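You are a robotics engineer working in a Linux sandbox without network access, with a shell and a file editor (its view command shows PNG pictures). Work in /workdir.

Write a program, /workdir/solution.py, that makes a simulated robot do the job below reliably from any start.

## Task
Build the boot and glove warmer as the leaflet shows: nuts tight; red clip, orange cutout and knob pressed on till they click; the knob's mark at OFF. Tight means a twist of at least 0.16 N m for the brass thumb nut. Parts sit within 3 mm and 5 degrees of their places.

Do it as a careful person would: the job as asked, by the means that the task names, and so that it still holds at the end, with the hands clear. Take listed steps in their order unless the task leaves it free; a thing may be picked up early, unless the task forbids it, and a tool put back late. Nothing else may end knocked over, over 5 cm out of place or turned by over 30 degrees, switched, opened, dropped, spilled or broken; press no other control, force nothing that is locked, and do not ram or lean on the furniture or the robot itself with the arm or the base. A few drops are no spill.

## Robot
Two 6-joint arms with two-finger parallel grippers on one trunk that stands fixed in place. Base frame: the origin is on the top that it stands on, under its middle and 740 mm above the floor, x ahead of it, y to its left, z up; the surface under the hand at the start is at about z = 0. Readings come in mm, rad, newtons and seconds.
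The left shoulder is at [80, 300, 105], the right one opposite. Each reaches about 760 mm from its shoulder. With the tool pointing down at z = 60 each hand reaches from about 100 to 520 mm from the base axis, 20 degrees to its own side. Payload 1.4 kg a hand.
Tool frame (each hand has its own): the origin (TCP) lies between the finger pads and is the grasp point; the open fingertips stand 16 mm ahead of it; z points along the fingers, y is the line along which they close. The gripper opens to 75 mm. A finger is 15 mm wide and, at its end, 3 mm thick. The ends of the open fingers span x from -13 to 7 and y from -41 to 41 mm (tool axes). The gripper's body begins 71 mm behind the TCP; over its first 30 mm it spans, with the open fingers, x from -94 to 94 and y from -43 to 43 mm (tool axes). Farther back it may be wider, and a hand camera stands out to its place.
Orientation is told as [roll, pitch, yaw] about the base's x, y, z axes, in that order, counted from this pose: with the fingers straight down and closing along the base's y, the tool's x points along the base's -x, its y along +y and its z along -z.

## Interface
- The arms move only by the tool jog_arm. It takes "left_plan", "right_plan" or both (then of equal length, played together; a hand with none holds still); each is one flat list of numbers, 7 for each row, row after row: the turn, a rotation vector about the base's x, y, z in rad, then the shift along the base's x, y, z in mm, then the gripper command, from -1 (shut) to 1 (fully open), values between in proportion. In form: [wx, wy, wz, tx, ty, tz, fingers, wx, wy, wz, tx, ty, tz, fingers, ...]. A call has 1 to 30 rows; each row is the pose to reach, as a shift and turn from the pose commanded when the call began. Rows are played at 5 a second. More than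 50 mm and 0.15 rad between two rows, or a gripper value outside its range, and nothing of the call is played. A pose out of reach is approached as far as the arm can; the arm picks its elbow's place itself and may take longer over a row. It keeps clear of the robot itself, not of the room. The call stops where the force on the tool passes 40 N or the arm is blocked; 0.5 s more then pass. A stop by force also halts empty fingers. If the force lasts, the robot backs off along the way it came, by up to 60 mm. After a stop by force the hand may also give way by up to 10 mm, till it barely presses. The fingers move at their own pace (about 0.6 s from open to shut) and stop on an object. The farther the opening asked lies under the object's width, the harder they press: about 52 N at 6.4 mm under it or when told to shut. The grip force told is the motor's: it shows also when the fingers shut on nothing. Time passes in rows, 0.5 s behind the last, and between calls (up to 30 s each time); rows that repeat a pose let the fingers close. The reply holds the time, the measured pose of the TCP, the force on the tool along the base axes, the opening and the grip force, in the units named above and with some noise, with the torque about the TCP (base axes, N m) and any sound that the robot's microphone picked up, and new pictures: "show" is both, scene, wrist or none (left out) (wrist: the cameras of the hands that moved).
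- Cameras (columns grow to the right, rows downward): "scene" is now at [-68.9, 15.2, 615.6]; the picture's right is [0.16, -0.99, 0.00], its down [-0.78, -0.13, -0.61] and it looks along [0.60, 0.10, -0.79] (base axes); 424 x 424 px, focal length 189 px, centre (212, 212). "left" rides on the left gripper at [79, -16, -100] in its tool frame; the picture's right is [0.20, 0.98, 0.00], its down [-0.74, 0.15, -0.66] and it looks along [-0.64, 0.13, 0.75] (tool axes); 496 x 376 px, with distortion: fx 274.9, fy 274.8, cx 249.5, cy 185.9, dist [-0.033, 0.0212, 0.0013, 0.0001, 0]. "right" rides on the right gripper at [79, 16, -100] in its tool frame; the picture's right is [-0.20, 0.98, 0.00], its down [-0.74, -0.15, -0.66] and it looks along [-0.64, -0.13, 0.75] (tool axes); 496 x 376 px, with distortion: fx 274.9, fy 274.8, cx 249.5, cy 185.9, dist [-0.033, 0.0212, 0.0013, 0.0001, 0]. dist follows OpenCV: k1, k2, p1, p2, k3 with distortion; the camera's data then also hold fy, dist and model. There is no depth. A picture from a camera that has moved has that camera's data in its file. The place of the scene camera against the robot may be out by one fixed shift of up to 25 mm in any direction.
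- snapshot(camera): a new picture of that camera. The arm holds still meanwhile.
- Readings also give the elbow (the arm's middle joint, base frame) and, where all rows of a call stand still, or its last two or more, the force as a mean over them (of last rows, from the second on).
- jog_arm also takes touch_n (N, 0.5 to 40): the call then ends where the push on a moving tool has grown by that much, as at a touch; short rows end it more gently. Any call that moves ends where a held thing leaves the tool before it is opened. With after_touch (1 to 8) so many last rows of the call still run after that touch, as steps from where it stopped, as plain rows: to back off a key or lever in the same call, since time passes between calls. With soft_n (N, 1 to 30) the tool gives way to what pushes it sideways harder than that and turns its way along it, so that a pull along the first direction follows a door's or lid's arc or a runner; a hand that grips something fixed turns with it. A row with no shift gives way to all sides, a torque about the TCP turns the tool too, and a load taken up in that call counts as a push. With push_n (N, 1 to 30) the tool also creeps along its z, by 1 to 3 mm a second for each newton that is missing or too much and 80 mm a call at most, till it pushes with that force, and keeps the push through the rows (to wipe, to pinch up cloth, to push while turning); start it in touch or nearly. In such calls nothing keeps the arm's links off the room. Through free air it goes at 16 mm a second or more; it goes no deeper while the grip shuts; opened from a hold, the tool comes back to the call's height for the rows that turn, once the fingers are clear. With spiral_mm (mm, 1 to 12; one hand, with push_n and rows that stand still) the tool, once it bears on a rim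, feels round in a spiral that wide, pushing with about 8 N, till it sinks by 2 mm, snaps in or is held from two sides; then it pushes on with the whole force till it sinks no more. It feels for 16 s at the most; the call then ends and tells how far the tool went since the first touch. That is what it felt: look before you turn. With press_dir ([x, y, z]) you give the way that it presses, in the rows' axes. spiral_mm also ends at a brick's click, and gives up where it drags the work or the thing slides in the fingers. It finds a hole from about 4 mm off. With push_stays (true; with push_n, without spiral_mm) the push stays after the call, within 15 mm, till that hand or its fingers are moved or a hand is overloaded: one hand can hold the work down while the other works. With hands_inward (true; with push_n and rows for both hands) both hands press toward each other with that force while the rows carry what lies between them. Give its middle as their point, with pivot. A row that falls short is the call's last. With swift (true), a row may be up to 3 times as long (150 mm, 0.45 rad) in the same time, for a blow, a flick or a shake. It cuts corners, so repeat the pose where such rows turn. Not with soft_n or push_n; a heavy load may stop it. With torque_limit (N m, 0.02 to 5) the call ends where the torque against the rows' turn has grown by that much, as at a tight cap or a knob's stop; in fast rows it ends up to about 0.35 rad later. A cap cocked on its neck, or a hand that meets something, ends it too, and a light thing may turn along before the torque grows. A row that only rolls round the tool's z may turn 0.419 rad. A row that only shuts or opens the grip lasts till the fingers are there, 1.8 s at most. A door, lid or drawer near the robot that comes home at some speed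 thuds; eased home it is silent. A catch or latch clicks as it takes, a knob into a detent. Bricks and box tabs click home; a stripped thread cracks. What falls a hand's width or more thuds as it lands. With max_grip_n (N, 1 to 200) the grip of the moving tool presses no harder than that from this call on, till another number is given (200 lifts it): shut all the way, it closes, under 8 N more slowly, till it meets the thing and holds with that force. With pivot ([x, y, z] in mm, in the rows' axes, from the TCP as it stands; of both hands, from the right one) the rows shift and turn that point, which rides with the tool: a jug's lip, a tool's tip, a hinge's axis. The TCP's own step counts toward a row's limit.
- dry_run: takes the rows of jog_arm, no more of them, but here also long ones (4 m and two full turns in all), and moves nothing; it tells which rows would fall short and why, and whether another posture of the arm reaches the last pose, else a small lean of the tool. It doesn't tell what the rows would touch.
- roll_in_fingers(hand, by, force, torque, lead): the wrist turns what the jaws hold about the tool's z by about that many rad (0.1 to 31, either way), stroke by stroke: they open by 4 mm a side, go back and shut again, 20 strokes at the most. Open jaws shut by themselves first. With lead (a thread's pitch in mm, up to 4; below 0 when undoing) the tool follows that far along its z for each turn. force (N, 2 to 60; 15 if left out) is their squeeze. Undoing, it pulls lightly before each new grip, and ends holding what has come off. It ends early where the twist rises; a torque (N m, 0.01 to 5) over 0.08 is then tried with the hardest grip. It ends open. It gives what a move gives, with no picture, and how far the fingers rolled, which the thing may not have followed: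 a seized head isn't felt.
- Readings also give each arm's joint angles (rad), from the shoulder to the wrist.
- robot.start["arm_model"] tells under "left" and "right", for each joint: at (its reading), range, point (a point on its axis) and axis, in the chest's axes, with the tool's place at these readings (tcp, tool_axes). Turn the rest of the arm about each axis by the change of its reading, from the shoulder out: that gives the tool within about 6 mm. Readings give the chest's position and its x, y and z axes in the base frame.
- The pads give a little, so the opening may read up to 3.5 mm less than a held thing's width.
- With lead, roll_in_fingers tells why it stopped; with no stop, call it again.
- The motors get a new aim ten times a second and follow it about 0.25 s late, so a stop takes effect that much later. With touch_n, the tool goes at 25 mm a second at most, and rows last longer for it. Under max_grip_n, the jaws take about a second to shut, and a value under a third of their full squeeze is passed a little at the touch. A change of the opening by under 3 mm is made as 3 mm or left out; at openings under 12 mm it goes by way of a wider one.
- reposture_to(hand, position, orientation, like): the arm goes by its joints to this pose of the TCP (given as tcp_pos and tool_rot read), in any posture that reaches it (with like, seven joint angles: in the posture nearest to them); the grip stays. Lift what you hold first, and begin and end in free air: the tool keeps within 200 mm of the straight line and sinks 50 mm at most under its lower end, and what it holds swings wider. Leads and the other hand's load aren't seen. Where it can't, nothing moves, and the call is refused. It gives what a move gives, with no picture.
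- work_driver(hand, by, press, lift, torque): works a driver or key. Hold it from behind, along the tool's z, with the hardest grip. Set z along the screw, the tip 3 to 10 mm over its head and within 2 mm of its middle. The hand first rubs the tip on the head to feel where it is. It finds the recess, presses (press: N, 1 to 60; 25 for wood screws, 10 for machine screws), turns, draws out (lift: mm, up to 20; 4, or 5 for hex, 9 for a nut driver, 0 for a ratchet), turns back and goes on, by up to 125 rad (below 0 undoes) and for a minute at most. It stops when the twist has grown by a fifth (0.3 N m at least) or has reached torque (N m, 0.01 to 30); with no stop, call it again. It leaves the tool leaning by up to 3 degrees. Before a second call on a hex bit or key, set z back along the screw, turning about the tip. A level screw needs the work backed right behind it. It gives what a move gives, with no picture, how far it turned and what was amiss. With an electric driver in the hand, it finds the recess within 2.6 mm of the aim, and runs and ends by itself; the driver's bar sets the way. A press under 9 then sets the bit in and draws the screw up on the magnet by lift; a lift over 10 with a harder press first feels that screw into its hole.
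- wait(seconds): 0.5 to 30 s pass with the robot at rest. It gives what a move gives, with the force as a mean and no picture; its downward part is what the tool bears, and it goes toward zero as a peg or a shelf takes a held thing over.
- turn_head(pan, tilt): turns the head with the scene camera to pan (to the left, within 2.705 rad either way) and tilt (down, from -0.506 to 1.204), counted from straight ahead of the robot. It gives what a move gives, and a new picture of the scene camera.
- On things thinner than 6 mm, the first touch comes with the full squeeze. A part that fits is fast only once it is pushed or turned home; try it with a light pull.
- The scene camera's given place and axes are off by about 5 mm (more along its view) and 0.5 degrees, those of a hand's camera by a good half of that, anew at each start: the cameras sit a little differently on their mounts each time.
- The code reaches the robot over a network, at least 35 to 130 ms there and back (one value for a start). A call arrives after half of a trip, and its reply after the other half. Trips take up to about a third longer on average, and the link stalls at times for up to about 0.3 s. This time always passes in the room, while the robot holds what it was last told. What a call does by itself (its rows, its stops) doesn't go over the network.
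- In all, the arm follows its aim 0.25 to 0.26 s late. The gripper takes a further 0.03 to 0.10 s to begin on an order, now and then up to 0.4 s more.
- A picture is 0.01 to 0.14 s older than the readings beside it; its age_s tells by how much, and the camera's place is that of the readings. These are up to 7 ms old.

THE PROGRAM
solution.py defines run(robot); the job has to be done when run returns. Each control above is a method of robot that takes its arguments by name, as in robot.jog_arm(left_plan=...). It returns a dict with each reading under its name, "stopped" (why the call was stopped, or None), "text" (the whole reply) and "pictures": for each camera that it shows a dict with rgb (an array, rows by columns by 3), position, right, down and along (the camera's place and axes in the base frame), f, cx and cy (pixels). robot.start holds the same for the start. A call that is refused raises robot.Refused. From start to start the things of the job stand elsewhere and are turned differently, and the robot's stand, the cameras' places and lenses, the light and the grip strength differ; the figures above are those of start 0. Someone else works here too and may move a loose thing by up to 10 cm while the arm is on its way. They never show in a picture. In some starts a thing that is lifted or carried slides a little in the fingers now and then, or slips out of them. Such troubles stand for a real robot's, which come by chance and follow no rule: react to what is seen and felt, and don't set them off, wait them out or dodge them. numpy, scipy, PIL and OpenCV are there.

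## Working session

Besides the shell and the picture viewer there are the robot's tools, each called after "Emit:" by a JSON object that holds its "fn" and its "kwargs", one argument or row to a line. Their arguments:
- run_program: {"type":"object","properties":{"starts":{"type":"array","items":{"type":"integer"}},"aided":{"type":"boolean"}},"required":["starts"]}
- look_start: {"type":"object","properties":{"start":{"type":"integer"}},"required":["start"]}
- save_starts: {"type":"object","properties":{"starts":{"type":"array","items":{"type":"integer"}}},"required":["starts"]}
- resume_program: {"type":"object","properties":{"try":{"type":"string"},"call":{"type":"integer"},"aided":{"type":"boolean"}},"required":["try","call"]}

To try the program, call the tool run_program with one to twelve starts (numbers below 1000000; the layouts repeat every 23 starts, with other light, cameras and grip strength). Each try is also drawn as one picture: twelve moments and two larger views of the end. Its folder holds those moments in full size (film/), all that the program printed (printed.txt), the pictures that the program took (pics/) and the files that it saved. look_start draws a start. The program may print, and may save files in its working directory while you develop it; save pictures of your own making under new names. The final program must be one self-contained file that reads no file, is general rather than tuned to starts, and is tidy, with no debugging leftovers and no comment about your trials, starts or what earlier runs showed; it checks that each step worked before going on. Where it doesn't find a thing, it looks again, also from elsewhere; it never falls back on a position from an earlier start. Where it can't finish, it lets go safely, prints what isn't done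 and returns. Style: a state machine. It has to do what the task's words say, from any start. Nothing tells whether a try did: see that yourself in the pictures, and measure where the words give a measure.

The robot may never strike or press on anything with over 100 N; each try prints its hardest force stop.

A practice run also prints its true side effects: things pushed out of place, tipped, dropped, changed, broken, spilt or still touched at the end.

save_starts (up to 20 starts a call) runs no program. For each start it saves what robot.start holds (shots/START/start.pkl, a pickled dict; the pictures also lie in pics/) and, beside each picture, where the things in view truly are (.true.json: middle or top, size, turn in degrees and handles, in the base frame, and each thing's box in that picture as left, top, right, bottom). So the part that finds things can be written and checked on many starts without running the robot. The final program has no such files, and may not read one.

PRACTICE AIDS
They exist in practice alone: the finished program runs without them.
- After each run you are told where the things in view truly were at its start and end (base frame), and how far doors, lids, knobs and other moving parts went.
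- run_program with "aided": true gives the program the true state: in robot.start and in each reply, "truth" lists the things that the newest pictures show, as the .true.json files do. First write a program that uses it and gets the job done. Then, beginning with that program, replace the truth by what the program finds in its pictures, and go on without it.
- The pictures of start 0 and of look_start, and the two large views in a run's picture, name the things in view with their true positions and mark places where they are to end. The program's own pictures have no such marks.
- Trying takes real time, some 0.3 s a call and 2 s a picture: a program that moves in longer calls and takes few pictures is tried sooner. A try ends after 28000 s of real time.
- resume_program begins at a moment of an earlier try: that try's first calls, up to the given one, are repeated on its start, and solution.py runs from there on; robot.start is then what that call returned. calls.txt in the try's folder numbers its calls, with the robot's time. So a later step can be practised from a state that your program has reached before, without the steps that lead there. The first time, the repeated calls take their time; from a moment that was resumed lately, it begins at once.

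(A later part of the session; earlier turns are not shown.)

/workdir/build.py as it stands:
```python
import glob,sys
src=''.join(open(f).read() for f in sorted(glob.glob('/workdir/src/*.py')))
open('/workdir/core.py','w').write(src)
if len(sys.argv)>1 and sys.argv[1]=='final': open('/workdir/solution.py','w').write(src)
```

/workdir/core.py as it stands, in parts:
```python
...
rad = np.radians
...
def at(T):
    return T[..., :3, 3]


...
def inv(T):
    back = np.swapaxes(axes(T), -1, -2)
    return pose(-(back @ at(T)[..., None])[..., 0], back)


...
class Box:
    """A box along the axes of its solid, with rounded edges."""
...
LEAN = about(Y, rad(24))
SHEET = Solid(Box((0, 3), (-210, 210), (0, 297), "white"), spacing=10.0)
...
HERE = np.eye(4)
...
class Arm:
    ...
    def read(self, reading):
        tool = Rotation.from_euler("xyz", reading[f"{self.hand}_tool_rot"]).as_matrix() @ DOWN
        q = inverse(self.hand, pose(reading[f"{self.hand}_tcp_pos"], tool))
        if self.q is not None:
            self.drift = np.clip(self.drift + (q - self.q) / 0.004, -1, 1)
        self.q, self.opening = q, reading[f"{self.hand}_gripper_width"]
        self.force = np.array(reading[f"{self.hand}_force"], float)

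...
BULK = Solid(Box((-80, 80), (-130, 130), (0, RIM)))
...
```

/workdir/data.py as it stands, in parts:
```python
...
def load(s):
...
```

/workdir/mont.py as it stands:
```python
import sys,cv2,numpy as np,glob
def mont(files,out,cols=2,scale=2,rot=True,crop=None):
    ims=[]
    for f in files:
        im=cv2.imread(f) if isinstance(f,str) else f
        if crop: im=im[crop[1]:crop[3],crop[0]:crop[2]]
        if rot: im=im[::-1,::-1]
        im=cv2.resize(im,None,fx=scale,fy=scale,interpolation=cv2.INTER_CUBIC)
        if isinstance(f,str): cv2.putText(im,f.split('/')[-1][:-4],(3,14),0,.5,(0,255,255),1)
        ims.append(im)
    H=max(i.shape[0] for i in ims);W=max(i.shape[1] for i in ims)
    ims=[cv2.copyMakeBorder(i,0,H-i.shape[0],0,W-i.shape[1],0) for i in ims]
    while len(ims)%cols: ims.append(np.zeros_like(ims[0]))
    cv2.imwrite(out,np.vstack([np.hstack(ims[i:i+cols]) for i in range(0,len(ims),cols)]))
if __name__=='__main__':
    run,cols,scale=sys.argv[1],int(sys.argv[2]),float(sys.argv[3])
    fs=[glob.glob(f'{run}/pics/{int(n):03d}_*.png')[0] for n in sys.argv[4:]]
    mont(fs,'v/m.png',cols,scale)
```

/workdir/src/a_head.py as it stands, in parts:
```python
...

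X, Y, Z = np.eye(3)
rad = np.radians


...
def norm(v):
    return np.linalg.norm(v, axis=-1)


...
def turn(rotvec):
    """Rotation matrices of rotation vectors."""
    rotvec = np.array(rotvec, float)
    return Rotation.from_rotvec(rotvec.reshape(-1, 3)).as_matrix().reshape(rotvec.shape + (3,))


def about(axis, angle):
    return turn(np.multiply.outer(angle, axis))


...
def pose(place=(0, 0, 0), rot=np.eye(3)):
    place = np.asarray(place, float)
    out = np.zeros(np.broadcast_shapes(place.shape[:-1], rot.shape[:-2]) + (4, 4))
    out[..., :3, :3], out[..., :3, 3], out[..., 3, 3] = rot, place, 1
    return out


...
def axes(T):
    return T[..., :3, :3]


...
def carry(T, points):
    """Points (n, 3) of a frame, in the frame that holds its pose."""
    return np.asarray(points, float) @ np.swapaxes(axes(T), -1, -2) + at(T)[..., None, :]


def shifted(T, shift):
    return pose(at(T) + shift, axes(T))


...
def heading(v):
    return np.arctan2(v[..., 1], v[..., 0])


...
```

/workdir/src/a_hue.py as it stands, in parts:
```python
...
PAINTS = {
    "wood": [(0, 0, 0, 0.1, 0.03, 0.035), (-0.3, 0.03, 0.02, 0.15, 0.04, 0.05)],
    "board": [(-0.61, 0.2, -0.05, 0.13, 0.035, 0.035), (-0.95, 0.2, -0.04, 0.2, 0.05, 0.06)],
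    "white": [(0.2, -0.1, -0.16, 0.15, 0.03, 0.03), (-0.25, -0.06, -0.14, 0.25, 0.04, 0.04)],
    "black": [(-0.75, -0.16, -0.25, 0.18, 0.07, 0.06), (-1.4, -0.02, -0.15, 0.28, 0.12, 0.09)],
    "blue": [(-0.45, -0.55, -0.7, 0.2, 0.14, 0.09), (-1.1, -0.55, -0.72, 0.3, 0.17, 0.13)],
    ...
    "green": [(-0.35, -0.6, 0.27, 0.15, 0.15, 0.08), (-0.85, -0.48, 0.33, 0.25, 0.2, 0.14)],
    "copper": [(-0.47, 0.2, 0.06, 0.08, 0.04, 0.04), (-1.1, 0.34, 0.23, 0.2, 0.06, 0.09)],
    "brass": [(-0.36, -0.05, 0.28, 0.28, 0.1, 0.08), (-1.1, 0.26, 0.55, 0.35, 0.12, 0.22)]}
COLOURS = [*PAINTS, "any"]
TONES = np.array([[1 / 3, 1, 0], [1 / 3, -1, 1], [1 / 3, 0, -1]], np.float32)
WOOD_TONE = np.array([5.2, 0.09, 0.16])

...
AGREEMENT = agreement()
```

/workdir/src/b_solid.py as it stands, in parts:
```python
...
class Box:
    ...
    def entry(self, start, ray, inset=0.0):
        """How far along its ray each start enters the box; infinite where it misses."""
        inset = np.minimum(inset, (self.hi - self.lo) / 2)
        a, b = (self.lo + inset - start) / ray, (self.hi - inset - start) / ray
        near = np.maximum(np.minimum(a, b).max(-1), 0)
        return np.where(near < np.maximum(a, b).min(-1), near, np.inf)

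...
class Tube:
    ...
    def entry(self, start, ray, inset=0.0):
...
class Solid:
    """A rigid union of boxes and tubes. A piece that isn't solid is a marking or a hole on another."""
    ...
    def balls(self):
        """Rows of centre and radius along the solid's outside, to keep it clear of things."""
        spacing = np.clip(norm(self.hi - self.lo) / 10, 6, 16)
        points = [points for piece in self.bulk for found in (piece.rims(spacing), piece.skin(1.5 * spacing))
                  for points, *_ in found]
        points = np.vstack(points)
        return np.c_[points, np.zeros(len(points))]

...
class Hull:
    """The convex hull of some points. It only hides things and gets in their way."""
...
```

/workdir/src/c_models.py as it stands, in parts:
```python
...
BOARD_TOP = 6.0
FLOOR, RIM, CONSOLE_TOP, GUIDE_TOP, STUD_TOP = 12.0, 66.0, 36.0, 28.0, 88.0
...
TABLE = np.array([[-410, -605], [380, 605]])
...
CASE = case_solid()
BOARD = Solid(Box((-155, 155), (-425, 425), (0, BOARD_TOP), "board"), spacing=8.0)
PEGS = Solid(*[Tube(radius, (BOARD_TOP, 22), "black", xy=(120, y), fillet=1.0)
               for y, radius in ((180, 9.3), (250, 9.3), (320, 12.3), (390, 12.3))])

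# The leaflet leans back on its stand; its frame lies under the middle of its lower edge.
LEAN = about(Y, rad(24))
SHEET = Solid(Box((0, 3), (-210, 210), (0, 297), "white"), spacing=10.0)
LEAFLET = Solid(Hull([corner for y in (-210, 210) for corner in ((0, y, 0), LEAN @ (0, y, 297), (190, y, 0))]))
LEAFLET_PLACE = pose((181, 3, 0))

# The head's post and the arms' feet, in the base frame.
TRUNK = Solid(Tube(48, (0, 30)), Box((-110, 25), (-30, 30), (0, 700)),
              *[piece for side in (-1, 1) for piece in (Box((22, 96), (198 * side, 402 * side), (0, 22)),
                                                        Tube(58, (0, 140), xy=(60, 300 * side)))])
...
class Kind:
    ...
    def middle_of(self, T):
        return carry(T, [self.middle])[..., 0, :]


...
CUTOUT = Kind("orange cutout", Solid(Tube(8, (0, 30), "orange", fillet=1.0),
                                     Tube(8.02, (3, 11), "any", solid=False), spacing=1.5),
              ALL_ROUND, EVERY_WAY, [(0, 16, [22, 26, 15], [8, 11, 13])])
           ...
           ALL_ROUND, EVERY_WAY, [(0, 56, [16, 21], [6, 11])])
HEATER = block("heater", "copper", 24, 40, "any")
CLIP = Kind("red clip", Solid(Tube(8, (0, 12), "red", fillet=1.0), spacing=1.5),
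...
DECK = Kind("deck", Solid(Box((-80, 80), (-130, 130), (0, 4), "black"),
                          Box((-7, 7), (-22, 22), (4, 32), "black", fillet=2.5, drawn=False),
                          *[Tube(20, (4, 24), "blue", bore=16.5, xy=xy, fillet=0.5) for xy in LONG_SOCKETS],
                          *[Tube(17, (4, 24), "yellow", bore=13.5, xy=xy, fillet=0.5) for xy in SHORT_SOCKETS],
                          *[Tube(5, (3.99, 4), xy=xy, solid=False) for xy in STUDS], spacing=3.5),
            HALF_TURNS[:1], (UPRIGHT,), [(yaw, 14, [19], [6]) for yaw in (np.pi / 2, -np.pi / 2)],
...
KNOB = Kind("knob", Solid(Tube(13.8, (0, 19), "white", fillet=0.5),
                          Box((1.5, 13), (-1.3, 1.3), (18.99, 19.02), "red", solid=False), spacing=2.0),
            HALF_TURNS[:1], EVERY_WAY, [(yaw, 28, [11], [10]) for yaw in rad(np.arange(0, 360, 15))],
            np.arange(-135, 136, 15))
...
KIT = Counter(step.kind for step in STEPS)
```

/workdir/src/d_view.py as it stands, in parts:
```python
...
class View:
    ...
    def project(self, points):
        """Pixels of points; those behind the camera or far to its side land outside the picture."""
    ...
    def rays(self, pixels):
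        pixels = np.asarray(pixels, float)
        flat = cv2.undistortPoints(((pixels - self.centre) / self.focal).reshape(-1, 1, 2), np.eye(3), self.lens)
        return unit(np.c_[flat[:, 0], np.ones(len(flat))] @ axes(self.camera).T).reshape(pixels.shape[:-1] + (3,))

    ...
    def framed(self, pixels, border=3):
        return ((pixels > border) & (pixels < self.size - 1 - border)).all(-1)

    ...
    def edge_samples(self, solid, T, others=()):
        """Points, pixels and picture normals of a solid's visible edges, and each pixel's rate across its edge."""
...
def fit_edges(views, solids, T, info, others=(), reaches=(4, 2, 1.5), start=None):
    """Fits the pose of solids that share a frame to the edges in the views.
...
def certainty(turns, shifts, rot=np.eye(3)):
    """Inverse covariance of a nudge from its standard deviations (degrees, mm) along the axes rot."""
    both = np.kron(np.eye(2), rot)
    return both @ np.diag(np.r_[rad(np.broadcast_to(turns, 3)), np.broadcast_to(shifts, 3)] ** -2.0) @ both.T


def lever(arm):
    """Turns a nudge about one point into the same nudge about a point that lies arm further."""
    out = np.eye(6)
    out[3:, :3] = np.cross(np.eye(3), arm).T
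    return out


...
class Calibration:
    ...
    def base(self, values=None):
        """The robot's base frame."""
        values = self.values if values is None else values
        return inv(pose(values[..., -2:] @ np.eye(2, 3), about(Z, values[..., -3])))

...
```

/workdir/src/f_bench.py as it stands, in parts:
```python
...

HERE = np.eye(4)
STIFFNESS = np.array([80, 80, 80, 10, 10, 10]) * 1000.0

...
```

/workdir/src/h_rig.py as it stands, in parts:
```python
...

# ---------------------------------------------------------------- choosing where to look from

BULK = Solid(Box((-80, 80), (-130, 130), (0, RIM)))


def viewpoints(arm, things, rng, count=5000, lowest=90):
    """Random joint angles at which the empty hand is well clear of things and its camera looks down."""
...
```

```bash
cd /workdir && sed -i 's/Tube(8.02, (3, 11), "any", solid=False)/Tube(8.02, (3, 11), "white", solid=False)/; s/HEATER = block("heater", "copper", 24, 40, "any")/HEATER = block("heater", "copper", 24, 40, "white")/' src/c_models.py && cat >> src/e_detect.py <<'E'


# ---------------------------------------------------------------- finding the parts

UNKNOWN = COLOURS.index("any")


def on_table(points):
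    return ((points[..., :2] > TABLE[0]) & (points[..., :2] < TABLE[1])).all(-1)


class Scene:
    """A view's pixels sorted by colour, and the depth and colour of what is known to stand in it."""

    def __init__(self, view, things):
        self.view, self.rays = view, view.rays(view.grid).astype(np.float32)
        self.depth = view.eye[2] / np.maximum(-self.rays[..., 2], 1e-3)
        self.backdrop = np.where(on_table(view.eye + self.rays * self.depth[..., None]), 0, UNKNOWN).astype(np.uint8)
        self.depth[~view.open_to_view] = 0
        for solid, T in things:
            self.add(solid, T)
        self.labels = self.sort_pixels()

    def add(self, solid, T):
        eye = carry(inv(T), [self.view.eye])[0]
        for piece in solid.bulk:
            corners = self.view.project(carry(T, list(itertools.product(*zip(piece.lo, piece.hi))))) / 2
            (left, top), (right, bottom) = np.maximum([corners.min(0) - 2, corners.max(0) + 3], 0).astype(int)
            window = np.s_[top:bottom, left:right]
            depth = piece.entry(eye, self.rays[window] @ axes(T) + 1e-9, -0.5)
            nearer = depth < self.depth[window]
            self.depth[window][nearer] = depth[nearer]
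            self.backdrop[window][nearer] = 1 if solid is BOARD else UNKNOWN

    def sort_pixels(self):
        tones = np.log(cv2.GaussianBlur(self.view.rgb.astype(np.float32), (0, 0), 0.6) + 8) @ TONES
        ground = (self.backdrop < 2) & (self.depth > 0)
        casts = tones[::2, ::2][ground] - np.array([PAINTS["wood"][0], PAINTS["board"][0]])[self.backdrop[ground], :3]
        casts = casts[(np.abs(casts - WOOD_TONE) < [0.6, 0.12, 0.12]).all(1)]
        tones = np.moveaxis(tones - (np.median(casts, 0) if len(casts) > 150 else WOOD_TONE), -1, 0).astype(np.float32)
        misfits = [np.minimum(*[sum(np.log(spread) + 3 * np.log1p(((tone - mean) / spread) ** 2 / 5)
                                    for tone, mean, spread in zip(tones, blob[:3], blob[3:])) for blob in blobs])
                   for blobs in PAINTS.values()]
        return np.argmin(misfits, 0).astype(np.uint8)

    def sample(self, points):
        """For each point: the colour of its pixel, whether it is in plain view, and whether bare ground lies behind."""
        pixels = self.view.project(points)
        column, row = np.moveaxis(np.clip(pixels + 0.5, 0, self.view.size - 1).astype(int), -1, 0)
        seen = self.view.framed(pixels, 0) & (norm(points - self.view.eye) < self.depth[row // 2, column // 2] + 4)
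        return self.labels[row, column], seen, self.backdrop[row // 2, column // 2] < 2


def evidence(scenes, kind, T):
    """For each pose of a part: by how many pixels the scenes speak for it, and how many could."""
    points, normals, colours, area = kind.solid.dots
    points, normals = carry(T, points), normals @ np.swapaxes(axes(T), -1, -2)
    total, possible = np.zeros((2, len(T)))
    telling = ~np.isin(colours, [COLOURS.index(name) for name in ("white", "black", "any")])
    for scene in scenes:
        sight = scene.view.eye - points
        pixels = np.einsum("hnk,hnk->hn", sight, normals) * area * scene.view.focal[0] ** 2 / norm(sight) ** 3
        poses, dots = np.nonzero(pixels > 0)
        labels, seen, bare = scene.sample(points[poses, dots])
        worth, pixels = AGREEMENT[colours[dots], labels], pixels[poses, dots] * seen
        counts = bare | telling[dots] & kind.vivid | (worth < 0)
        total += np.bincount(poses, pixels * worth * counts, len(T))
        possible += np.bincount(poses, pixels * counts, len(T))
    return total, possible


def ground_under(points):
    return np.where((np.abs(points[..., :2]) < BOARD.hi[:2]).all(-1), BOARD_TOP, 0.0)


def laid(kind, rot, middle):
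    """Poses in which a part, turned by rot, touches the table or the board with its middle over a point."""
    T = pose(np.c_[middle[:, :2], np.zeros(len(middle))] - rot @ kind.middle, rot)
    points = carry(T, kind.solid.balls[:, :3])
    return shifted(T, np.outer((ground_under(points) - points[..., 2]).max(1), Z))


def best_scenes(scenes, point, count):
    """The scenes that show a place best."""
    around = point + 18 * np.array([X, -X, Y, -Y, Z])
    worth = np.array([scene.sample(around)[1].mean() / norm(scene.view.eye - point) for scene in scenes])
    return [scenes[k] for k in np.argsort(-worth)[:count] if worth[k] > 0]


def guess_pose(scenes, kind, rest, spot, rng):
    """The pose near a spot in which a part that rests this way agrees best with the colours."""
    turning = not (kind.round and abs(rest[2, 2]) > 0.9 and len(kind.alike) > 1)
    count = 160 if turning else 50
    spread = np.ptp(kind.solid.corners @ rest.T, axis=0)[:2].max() / 4 + 3
    rot = about(Z, rng.uniform(0, 2 * np.pi, count)) @ rest
    middle = spot + rng.normal(0, spread, (count, 3))
    for shift, yaw, tilt in ((0.5, 16, 0), (0.3, 9, 0), (0.15, 5, 5), (0.1, 3, 5), (0.05, 2, 3), (0, 0, 0)):
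        T = laid(kind, rot, middle)
        scores = evidence(scenes, kind, T)[0]
        best = np.argsort(-scores)[:5]
        if scores[best[0]] < 0 and yaw < 10:
            break
        keep = np.r_[best, best[rng.integers(0, 5, count // 4) // 2], best[rng.integers(0, 5, count // 8)]]
        fresh = (np.arange(len(keep)) >= 5)[:, None]
        rot = turn(rng.normal(0, rad([tilt, tilt, yaw]), (len(keep), 3)) * fresh) @ rot[keep]
        middle = middle[keep] + rng.normal(0, shift * spread + 0.5, (len(keep), 3)) * fresh
    return T[best[0]], scores[best[0]]


def likely_spots(scenes, kinds, area):
    """For each kind, the spots within an area (two corners) over which its colour gathers."""
    cell = 5.0
    flat = np.dstack(np.meshgrid(*[np.arange(low, high, cell) for low, high in np.transpose(area)], indexing="ij"))
    points = np.stack([np.dstack([flat, ground_under(flat) + height]) for height in (4, 13, 30)])
    votes = {kind.colour: np.zeros(points.shape[:3], np.float32) for kind in kinds}
    views = np.zeros(points.shape[:3])
    for scene in scenes:
        labels, seen, bare = scene.sample(points)
        views += seen
        for colour, tally in votes.items():
            worth = AGREEMENT[COLOURS.index(colour), labels]
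            tally += seen * (np.where(bare, worth, np.minimum(worth, 0)) if colour in DULL else worth)
    spots = {}
    for kind in kinds:
        share = np.maximum(votes[kind.colour] / (views + 1), 0)[:1 if kind is DECK else 3].mean(0)
        share = cv2.GaussianBlur(share, (0, 0), np.median(kind.size) / cell / 4)
        peaks = np.argwhere((share == cv2.dilate(share, np.ones((7, 7)))) & (share > 0.04))
        peaks = peaks[np.argsort(-share[tuple(peaks.T)])][:14 if kind.colour == "white" else 6]
        spots[kind] = points[1][tuple(peaks.T)]
    return spots
E
python3 - <<'E'
s=open('/workdir/src/a_hue.py').read()
s=s.replace('COLOURS = [*PAINTS, "any"]\n','COLOURS = [*PAINTS, "any"]\nDULL = ("white", "black", "any")\n')
open('/workdir/src/a_hue.py','w').write(s)
s=open('/workdir/src/e_detect.py').read()
s=s.replace('[COLOURS.index(name) for name in ("white", "black", "any")]','[COLOURS.index(name) for name in DULL]').replace(" & kind.vivid","")
open('/workdir/src/e_detect.py','w').write(s)
E
python3 build.py; cat > d1.py <<'E'
from data import *
from mont import mont
import time,sys
s=int(sys.argv[1])
V,cal,t,o=load(s)
t0=time.time()
things=[(CASE,HERE),(BOARD,HERE),(PEGS,HERE),(LEAFLET,LEAFLET_PLACE),(TRUNK,cal.base())]
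S=[Scene(v,things) for v in V];print(time.time()-t0)
col=np.array([(150,200,220),(60,70,140),(255,255,255),(60,60,60),(255,100,0),(0,255,255),(0,140,255),(0,0,255),(0,200,0),(255,0,255),(180,255,120)],np.uint8)
ims=[]
for sc in S[4:7]+S[-7:-1]:
    im=col[sc.labels];m=(sc.backdrop>1)|(sc.depth==0);m=m.repeat(2,0).repeat(2,1);im[m]=im[m]//2
    ims.append(im)
mont(ims,'v/m.png',3,1)
t0=time.time();sp=likely_spots(S,list(KIT),TABLE);print(time.time()-t0)
for k,c,e in t:
    d=norm(sp[k][:,:2]-c[:2]) if len(sp[k]) else [999]
    print(k.name,len(sp[k]),np.argmin(d),round(np.min(d)),len(k.solid.dots[0]),len(k.solid.balls))
E
python3 d1.py 12
```

```text
1.708932876586914
0.5692720413208008
fan wheel 14 0 0 228 387
heater 6 1 20 208 164
dust filter 6 0 23 212 156
charcoal filter 6 4 7 222 156
deck 2 0 15 561 572
short pipe 14 2 1 152 100
short pipe 14 3 5 152 100
yellow nozzle 6 0 0 115 102
yellow nozzle 6 1 3 115 102
long pipe 14 4 6 158 91
long pipe 14 1 2 158 91
blue nozzle 5 0 1 106 101
blue nozzle 5 1 6 106 101
red clip 1 0 3 155 42
orange cutout 1 0 9 170 54
thumb nut 6 0 2 172 163
thumb nut 6 1 2 172 163
knob 14 5 0 182 76
```

View /workdir/v/m.png

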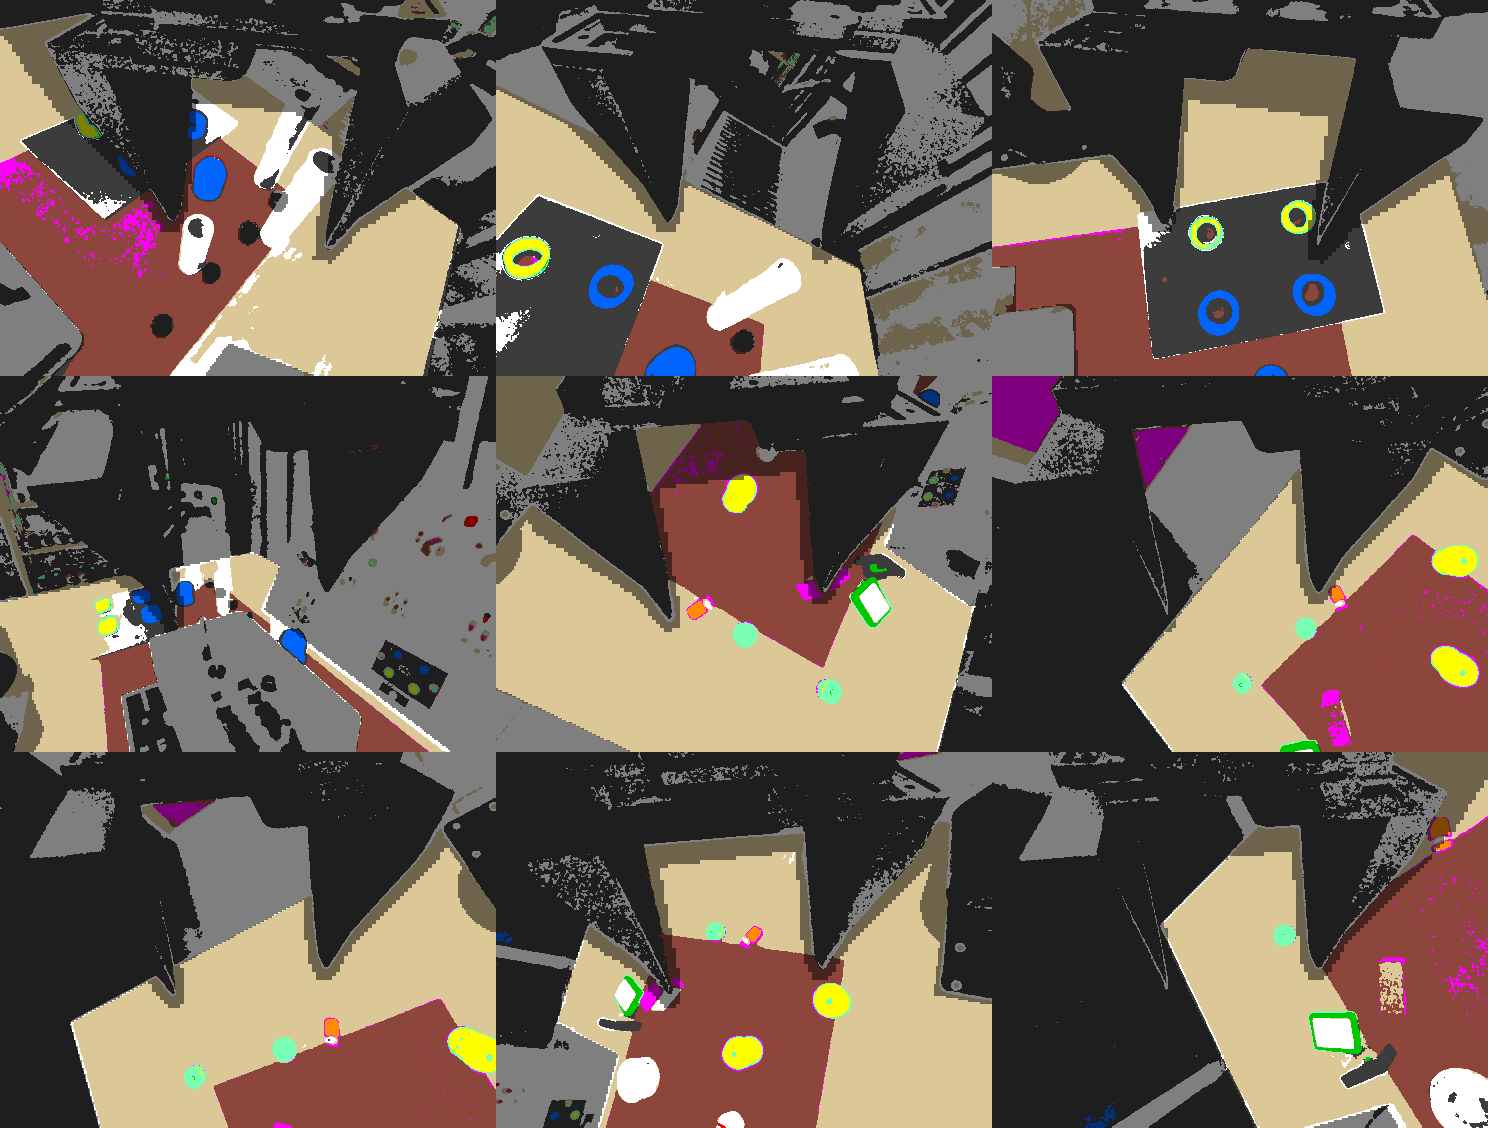

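```bash
cd /workdir && cat >> data.py <<'E'
def draw(view,items,scale=1):
    im=cv2.resize(view.rgb[...,::-1].copy(),None,fx=scale,fy=scale,interpolation=cv2.INTER_CUBIC)
    for solid,T in items:
        px=view.edge_samples(solid,T)[1]
        for x,y in (px+.5)*scale-.5: cv2.circle(im,(int(round(x)),int(round(y))),0 if scale<2 else 1,(0,255,0),-1)
    return im
E
cat > d2.py <<'E'
from data import *
from mont import mont
ims=[]
for s in range(23):
    V,cal,t,o=load(s)
    T=LEAFLET_PLACE@pose(rot=LEAN)
    f=fit_edges(V,[SHEET],T,certainty([1,5,5],[15,15,2]),[(BULK,HERE)],(12,8,5,3,2))
    print(s,at(f.T),np.degrees(Rotation.from_matrix(axes(f.T)).as_euler('xyz')),round(f.support,2),f.count)
    if s in(12,3,4):
        n=[len(v.edge_samples(SHEET,f.T)[0]) for v in V]
        ims+=[draw(V[i],[(SHEET,f.T)]) for i in np.argsort(n)[-3:]]
mont(ims,'v/m.png',3,1)
E
time python3 d2.py
```

```text
0 [176.36   4.79   5.85] [ 0.17 30.   -1.  ] 0.79 936
1 [175.17  20.67   5.84] [ 0.07 29.9  -1.38] 0.77 1105
2 [168.26  -0.07   6.28] [ 0.22 29.83  0.13] 0.72 811
3 [177.3    7.93   5.56] [-0.04 29.9   0.56] 0.85 607
4 [176.32  11.03   5.81] [ 0.19 29.52  0.08] 0.79 941
5 [168.44  -0.05   5.7 ] [ 0.09 29.64  0.  ] 0.78 812
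6 [168.43  -0.16   5.95] [ 0.08 29.8   0.06] 0.87 821
7 [176.03  10.31   5.72] [-0.08 29.74  0.98] 0.8 961
8 [170.54 -15.91   6.32] [-0.03 29.88 -0.52] 0.83 748
9 [172.89  -7.66   5.79] [ 0.09 29.84  0.09] 0.84 808
10 [178.62  -2.44   3.58] [ 0.72 25.98  1.19] 0.41 876
11 [176.95   9.66   5.5 ] [-0.43 28.42 -2.17] 0.46 841
12 [168.5    0.11   5.92] [-0.09 29.81 -0.09] 0.78 763
13 [172.31   9.19   5.93] [-0.47 28.93  0.52] 0.53 839
14 [176.15  -7.52   6.  ] [ 0.06 30.08  0.86] 0.77 897
15 [168.17   0.24   6.21] [-0.14 30.11 -0.13] 0.79 830
16 [168.37   0.04   5.97] [ 0.15 29.86  0.11] 0.75 897
17 [179.71   0.9   -0.37] [-4.54 31.23 -3.65] 0.47 735
18 [168.51  -0.05   5.49] [-0.03 29.77 -0.06] 0.81 737
19 [179.63  -4.23   5.47] [-0.03 29.88 -0.62] 0.78 676
20 [178.34   2.98   6.01] [-0.05 29.85  0.14] 0.83 800
21 [181.65  -3.64   4.37] [-1.89 26.01 -1.15] 0.42 1063
22 [182.81 -10.46   4.38] [-1.14 31.45 -1.72] 0.61 764
real	0m7.245s
user	0m7.032s
sys	0m0.212s
```

View /workdir/v/m.png

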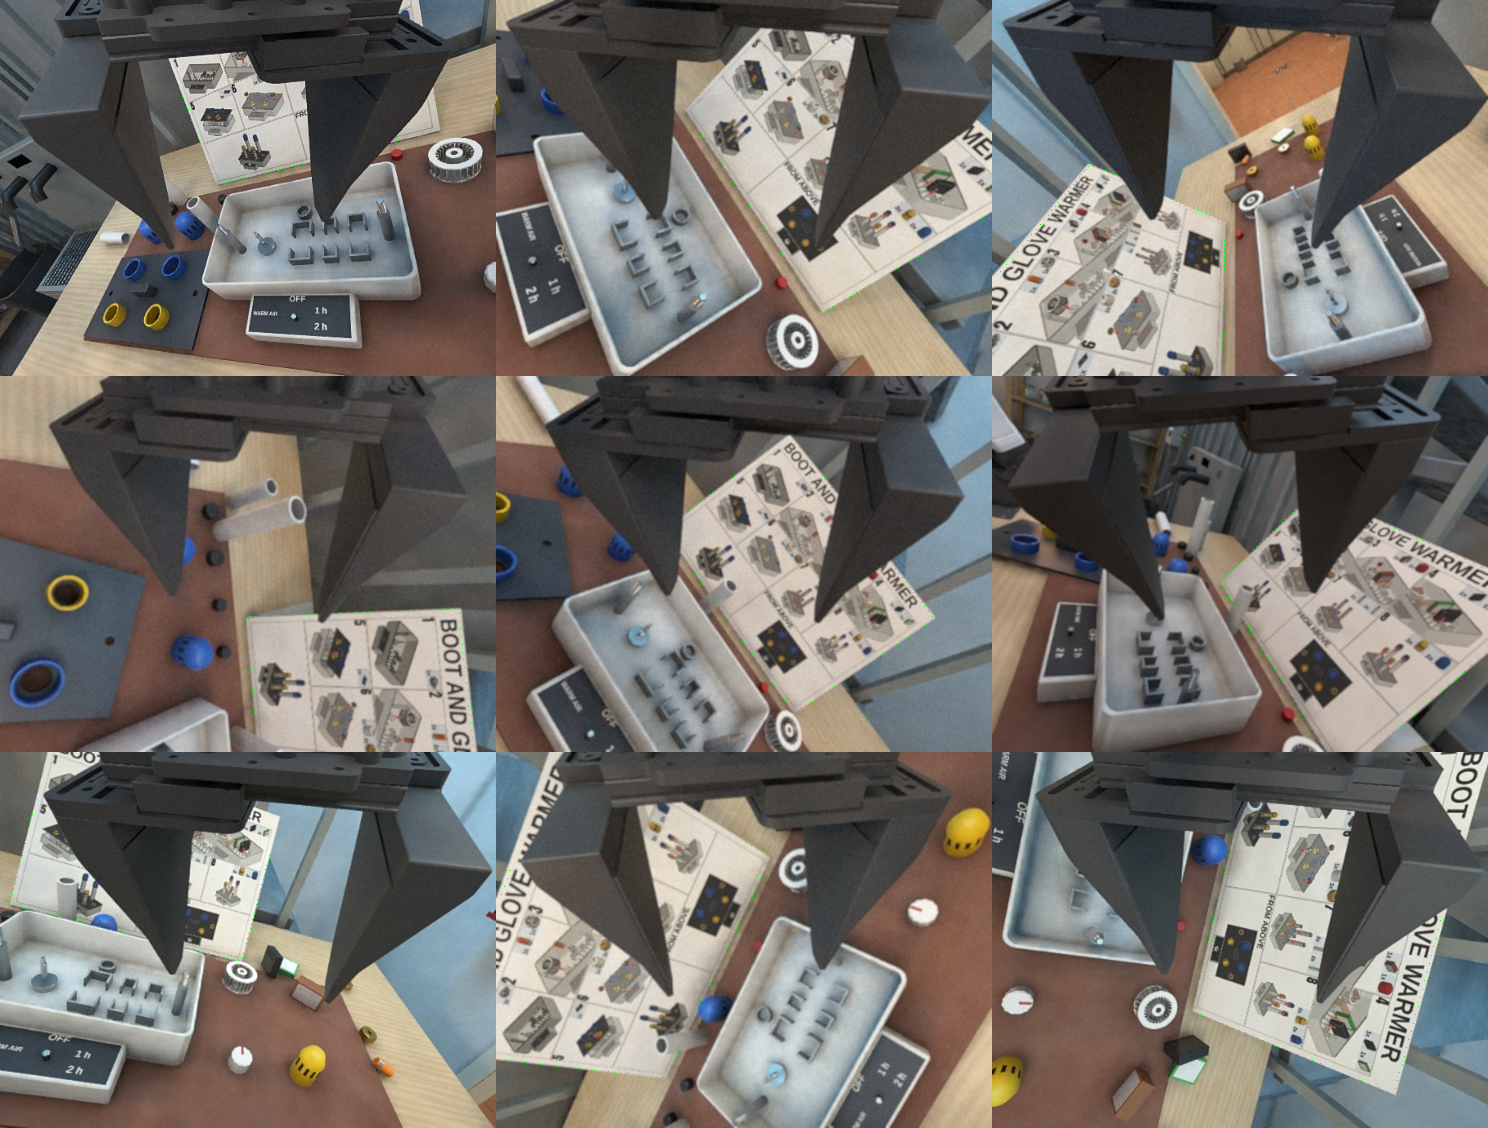

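```bash
cd /workdir && python3 - <<'E'
s=open('/workdir/src/c_models.py').read()
old=s[s.index("# The leaflet leans back"):s.index("# The head's post")]
new='''# The leaflet leans back on its stand; its frame lies under the middle of its lower edge.
LEANING = pose((0, 0, 6), about(Y, rad(30)))
SHEET = Solid(Box((0, 3), (-210, 210), (0, 297), "white"), spacing=10.0)
LEAFLET = Solid(Hull([(x, y, z) for y in (-213, 213) for x, z in ((-5, 0), (-3, 8), (147, 267), (190, 0))]))
LEAFLET_PLACE = pose((174, 0, 0))

'''
s=s.replace(old,new)
open('/workdir/src/c_models.py','w').write(s)
s=open('/workdir/src/a_hue.py').read()
s=s.replace('"copper": [(-0.47, 0.2, 0.06, 0.08, 0.04, 0.04),','"copper": [(-0.4, 0.19, 0.07, 0.13, 0.05, 0.04),')
open('/workdir/src/a_hue.py','w').write(s)
s=open('/workdir/src/e_detect.py').read()
s=s.replace('''# ---------------------------------------------------------------- finding the parts
''','''def find_leaflet(views):
    starts = [shifted(LEAFLET_PLACE @ LEANING, (x, y, 0)) for x in (-5, 5) for y in (-14, 0, 14)]
    fits = [fit_edges(views, [SHEET], start, certainty([0.1, 0.1, 3], [15, 15, 0.2]), [(BULK, HERE)], (8, 5, 3, 2))
            for start in starts]
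    best = max(fits, key=lambda fit: fit.support)
    return best.T @ inv(LEANING) if best.support > 0.4 else LEAFLET_PLACE


# ---------------------------------------------------------------- finding the parts
''')
s+='''

def refine(views, kind, T, others, turns=(5, 5, 8), shifts=(3, 3, 1.5)):
    """Fits a part to the edges in the views, from a pose that is known to about so many degrees and mm."""
    to_middle = lever(kind.middle_of(T) - at(T))
    info = to_middle.T @ certainty(turns, shifts) @ to_middle
    return fit_edges(views, [kind.solid], T, info, others, (3, 2, 1.5))


def find_parts(scenes, wanted, area, others, rng):
    """Looks within an area for the wanted numbers of each kind, the plainest first. Gives (kind, pose) pairs."""
    guesses = []
    for kind, spots in likely_spots(scenes, list(wanted), area).items():
        for spot in spots:
            near = best_scenes(scenes, spot, 5)
            for rest in kind.rests if near else ():
                T, score = guess_pose(near, kind, rest, spot, rng)
                if score > 0:
                    guesses.append([score, kind, T, rest, near, 0])
    found, wanted, others = [], Counter(wanted), list(others)
    while guesses:
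        guesses.sort(key=lambda guess: guess[0])
        score, kind, T, rest, near, age = guesses.pop()
        if wanted[kind] <= 0:
            continue
        if age < len(found):
            anew = evidence(near, kind, T[None])[0][0]
            if anew < 0.8 * score:
                T, anew = guess_pose(near, kind, rest, kind.middle_of(T), rng)
            if anew > 0:
                guesses.append([anew, kind, T, rest, near, len(found)])
            continue
        fit = refine([scene.view for scene in near], kind, T, others)
        total, possible = evidence(near, kind, fit.T[None])
        print(kind.name, round(score), (total / possible).round(2), round(fit.support, 2), fit.count, kind.middle_of(fit.T))
        if total[0] > 0.3 * possible[0] and fit.support > 0.3:
            found.append((kind, fit.T))
            others.append((kind.solid, fit.T))
            wanted[kind] -= 1
            for scene in scenes:
                scene.add(kind.solid, fit.T)
    return found
'''
open('/workdir/src/e_detect.py','w').write(s)
s=open('/workdir/src/h_rig.py').read()
s=s.replace("BULK = Solid(Box((-80, 80), (-130, 130), (0, RIM)))\n\n\n","")
s=s.replace("choosing where to look from\n\ndef","choosing where to look from\n\ndef")
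open('/workdir/src/h_rig.py','w').write(s)
s=open('/workdir/src/c_models.py').read()
s=s.replace("BOARD = Solid(","BULK = Solid(Box((-80, 80), (-130, 130), (0, RIM)))\nBOARD = Solid(")
open('/workdir/src/c_models.py','w').write(s)
s=open('/workdir/src/f_bench.py').read()
s=s.replace("HERE = np.eye(4)\n","")
open('/workdir/src/f_bench.py','w').write(s)
s=open('/workdir/src/a_head.py').read()
s=s.replace("X, Y, Z = np.eye(3)\n","X, Y, Z = np.eye(3)\nHERE = np.eye(4)\n")
open('/workdir/src/a_head.py','w').write(s)
E
python3 build.py; cat > d3.py <<'E'
import os;os.environ['OPENBLAS_NUM_THREADS']='1'
from data import *
import time,sys,io,contextlib
cv2.setNumThreads(1)
def report(s,verbose):
    V,cal,t,o=load(s)
    t0=time.time()
    things=[(CASE,HERE),(BOARD,HERE),(PEGS,HERE),(LEAFLET,find_leaflet(V)),(TRUNK,cal.base())]
    S=[Scene(v,things) for v in V]
    with contextlib.redirect_stdout(sys.stdout if verbose else io.StringIO()):
        F=find_parts(S,KIT,TABLE,things,np.random.default_rng(0))
    dt=time.time()-t0;out=[];used=set();errs=[]
    for k,c,e in t:
        c_=[(norm(k.middle_of(T)-c),i) for i,(kk,T) in enumerate(F) if kk is k]
        if not c_ or min(c_)[0]>15: out.append(f'MISS {k.name} {c}');continue
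        d,i=min(c_);used.add(i);T=F[i][1];tilt=np.degrees(np.arccos(np.clip(T[2,2],-1,1)))
        dt_=abs(tilt-e['tilt']) if len(k.alike) not in(4,48) else min(abs(tilt-e['tilt']),abs(180-tilt-e['tilt']))
        dy=0
        if k is DECK or k is KNOB or (not k.round and e['tilt']<30):
            per=360 if k in(DECK,KNOB) else 180
            ax=axes(T)@X;dy=(np.degrees(heading(ax))-e['yaw']-90+per/2)%per-per/2
        errs.append(d)
        if d>2.5 or dt_>5 or abs(dy)>(20 if k is KNOB else 4): out.append(f'{k.name} d{d:.1f} tilt {tilt:.0f}/{e["tilt"]} dyaw {dy:.0f}')
    out+=[f'EXTRA {k.name} {k.middle_of(T).round()}' for i,(k,T) in enumerate(F) if i not in used]
    print(s,f'{dt:.0f}s med {np.median(errs):.1f}','; '.join(out),flush=True)
    pickle.dump([(k.name,T) for k,T in F],open(f'/tmp/found{s}.pkl','wb'))
for s in sys.argv[1:]: report(int(s),len(sys.argv)==2)
E
python3 d3.py 12
```

```text
deck 74017 [0.83] 0.73 2761 [-94.44 341.48  24.67]
long pipe 8645 [1.] 0.73 762 [144.54 343.61  81.25]
fan wheel 7982 [0.86] 0.75 1288 [ 100.14 -200.17   20.13]
long pipe 7437 [0.89] 0.74 790 [ 82.33 410.58  81.24]
blue nozzle 4181 [0.71] 0.26 380 [ 44.36 340.02  29.27]
dust filter 4162 [0.79] 0.48 615 [ 182.61 -307.46   11.78]
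blue nozzle 3573 [0.73] 0.34 434 [131.1   43.06  29.42]
short pipe 3462 [0.96] 0.77 550 [ 94.39 245.5   51.1 ]
yellow nozzle 3147 [0.64] 0.25 398 [ -55.18 -281.3    25.64]
charcoal filter 2922 [0.64] 0.68 597 [ 162.08 -264.64   27.66]
knob 2740 [0.89] 0.87 292 [ -59.96 -200.71   14.56]
thumb nut 2358 [0.92] 0.65 440 [  36.57 -438.17    7.76]
thumb nut 2322 [0.87] 0.38 599 [  36.67 -438.26   13.53]
yellow nozzle 1919 [0.65] 0.26 266 [-159.03 -381.93   25.15]
yellow nozzle 1800 [0.74] 0.4 320 [ -54.98 -287.35   32.95]
heater 1798 [0.29] 0.49 530 [  89.93 -333.16   26.53]
blue nozzle 1697 [0.37] 0.27 377 [-52.94 399.06  26.56]
blue nozzle 1621 [0.25] 0.33 380 [-43.03 396.9   30.77]
blue nozzle 1530 [0.46] 0.29 361 [-48.93 297.82  27.22]
blue nozzle 1513 [0.67] 0.81 243 [ 36.25 335.54  33.98]
short pipe 1484 [0.85] 0.75 568 [137.38 101.15  50.71]
yellow nozzle 1083 [0.36] 0.17 288 [-138.76  398.73   26.71]
heater 1058 [0.13] 0.25 571 [  85.06 -321.39   33.33]
yellow nozzle 994 [0.36] 0.36 328 [-133.86  297.24   26.54]
orange cutout 953 [0.56] 0.51 604 [ -26.96 -436.66   12.29]
heater 501 [0.67] 0.11 336 [-103.46 -654.8    31.44]
heater 490 [0.8] 0.19 325 [-108.28 -651.06   34.  ]
red clip 489 [0.91] 0.61 206 [111.95 -76.94  10.79]
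heater 480 [0.67] 0.11 325 [ -88.63 -663.03   30.57]
heater 480 [0.78] 0.1 317 [ -96.65 -662.01   28.78]
heater 479 [0.74] 0.07 319 [ -92.51 -669.37   22.02]
heater 452 [0.68] 0.06 344 [ -99.81 -667.19   20.66]
heater 265 [0.22] 0.05 385 [ -57.84 -682.54   18.04]
heater 242 [0.93] 0.23 129 [-201.71 -617.12   32.38]
heater 236 [0.87] 0.3 129 [-190.58 -610.49   16.62]
12 18s med 1.6 MISS heater [  92. -329.   26.]; dust filter d2.9 tilt 93/92 dyaw 0; deck d2.7 tilt 0/0 dyaw -0; yellow nozzle d5.8 tilt 16/0 dyaw 0; MISS yellow nozzle [-153. -373.   32.]; blue nozzle d9.1 tilt 96/0 dyaw 0; red clip d1.2 tilt 169/0 dyaw 0; orange cutout d1.8 tilt 93/104 dyaw 0; MISS thumb nut [ 172. -446.    8.]; knob d1.6 tilt 178/0 dyaw 167; EXTRA thumb nut [  37. -438.   14.]; EXTRA yellow nozzle [-134.  297.   27.]; EXTRA heater [-191. -610.   17.]
```

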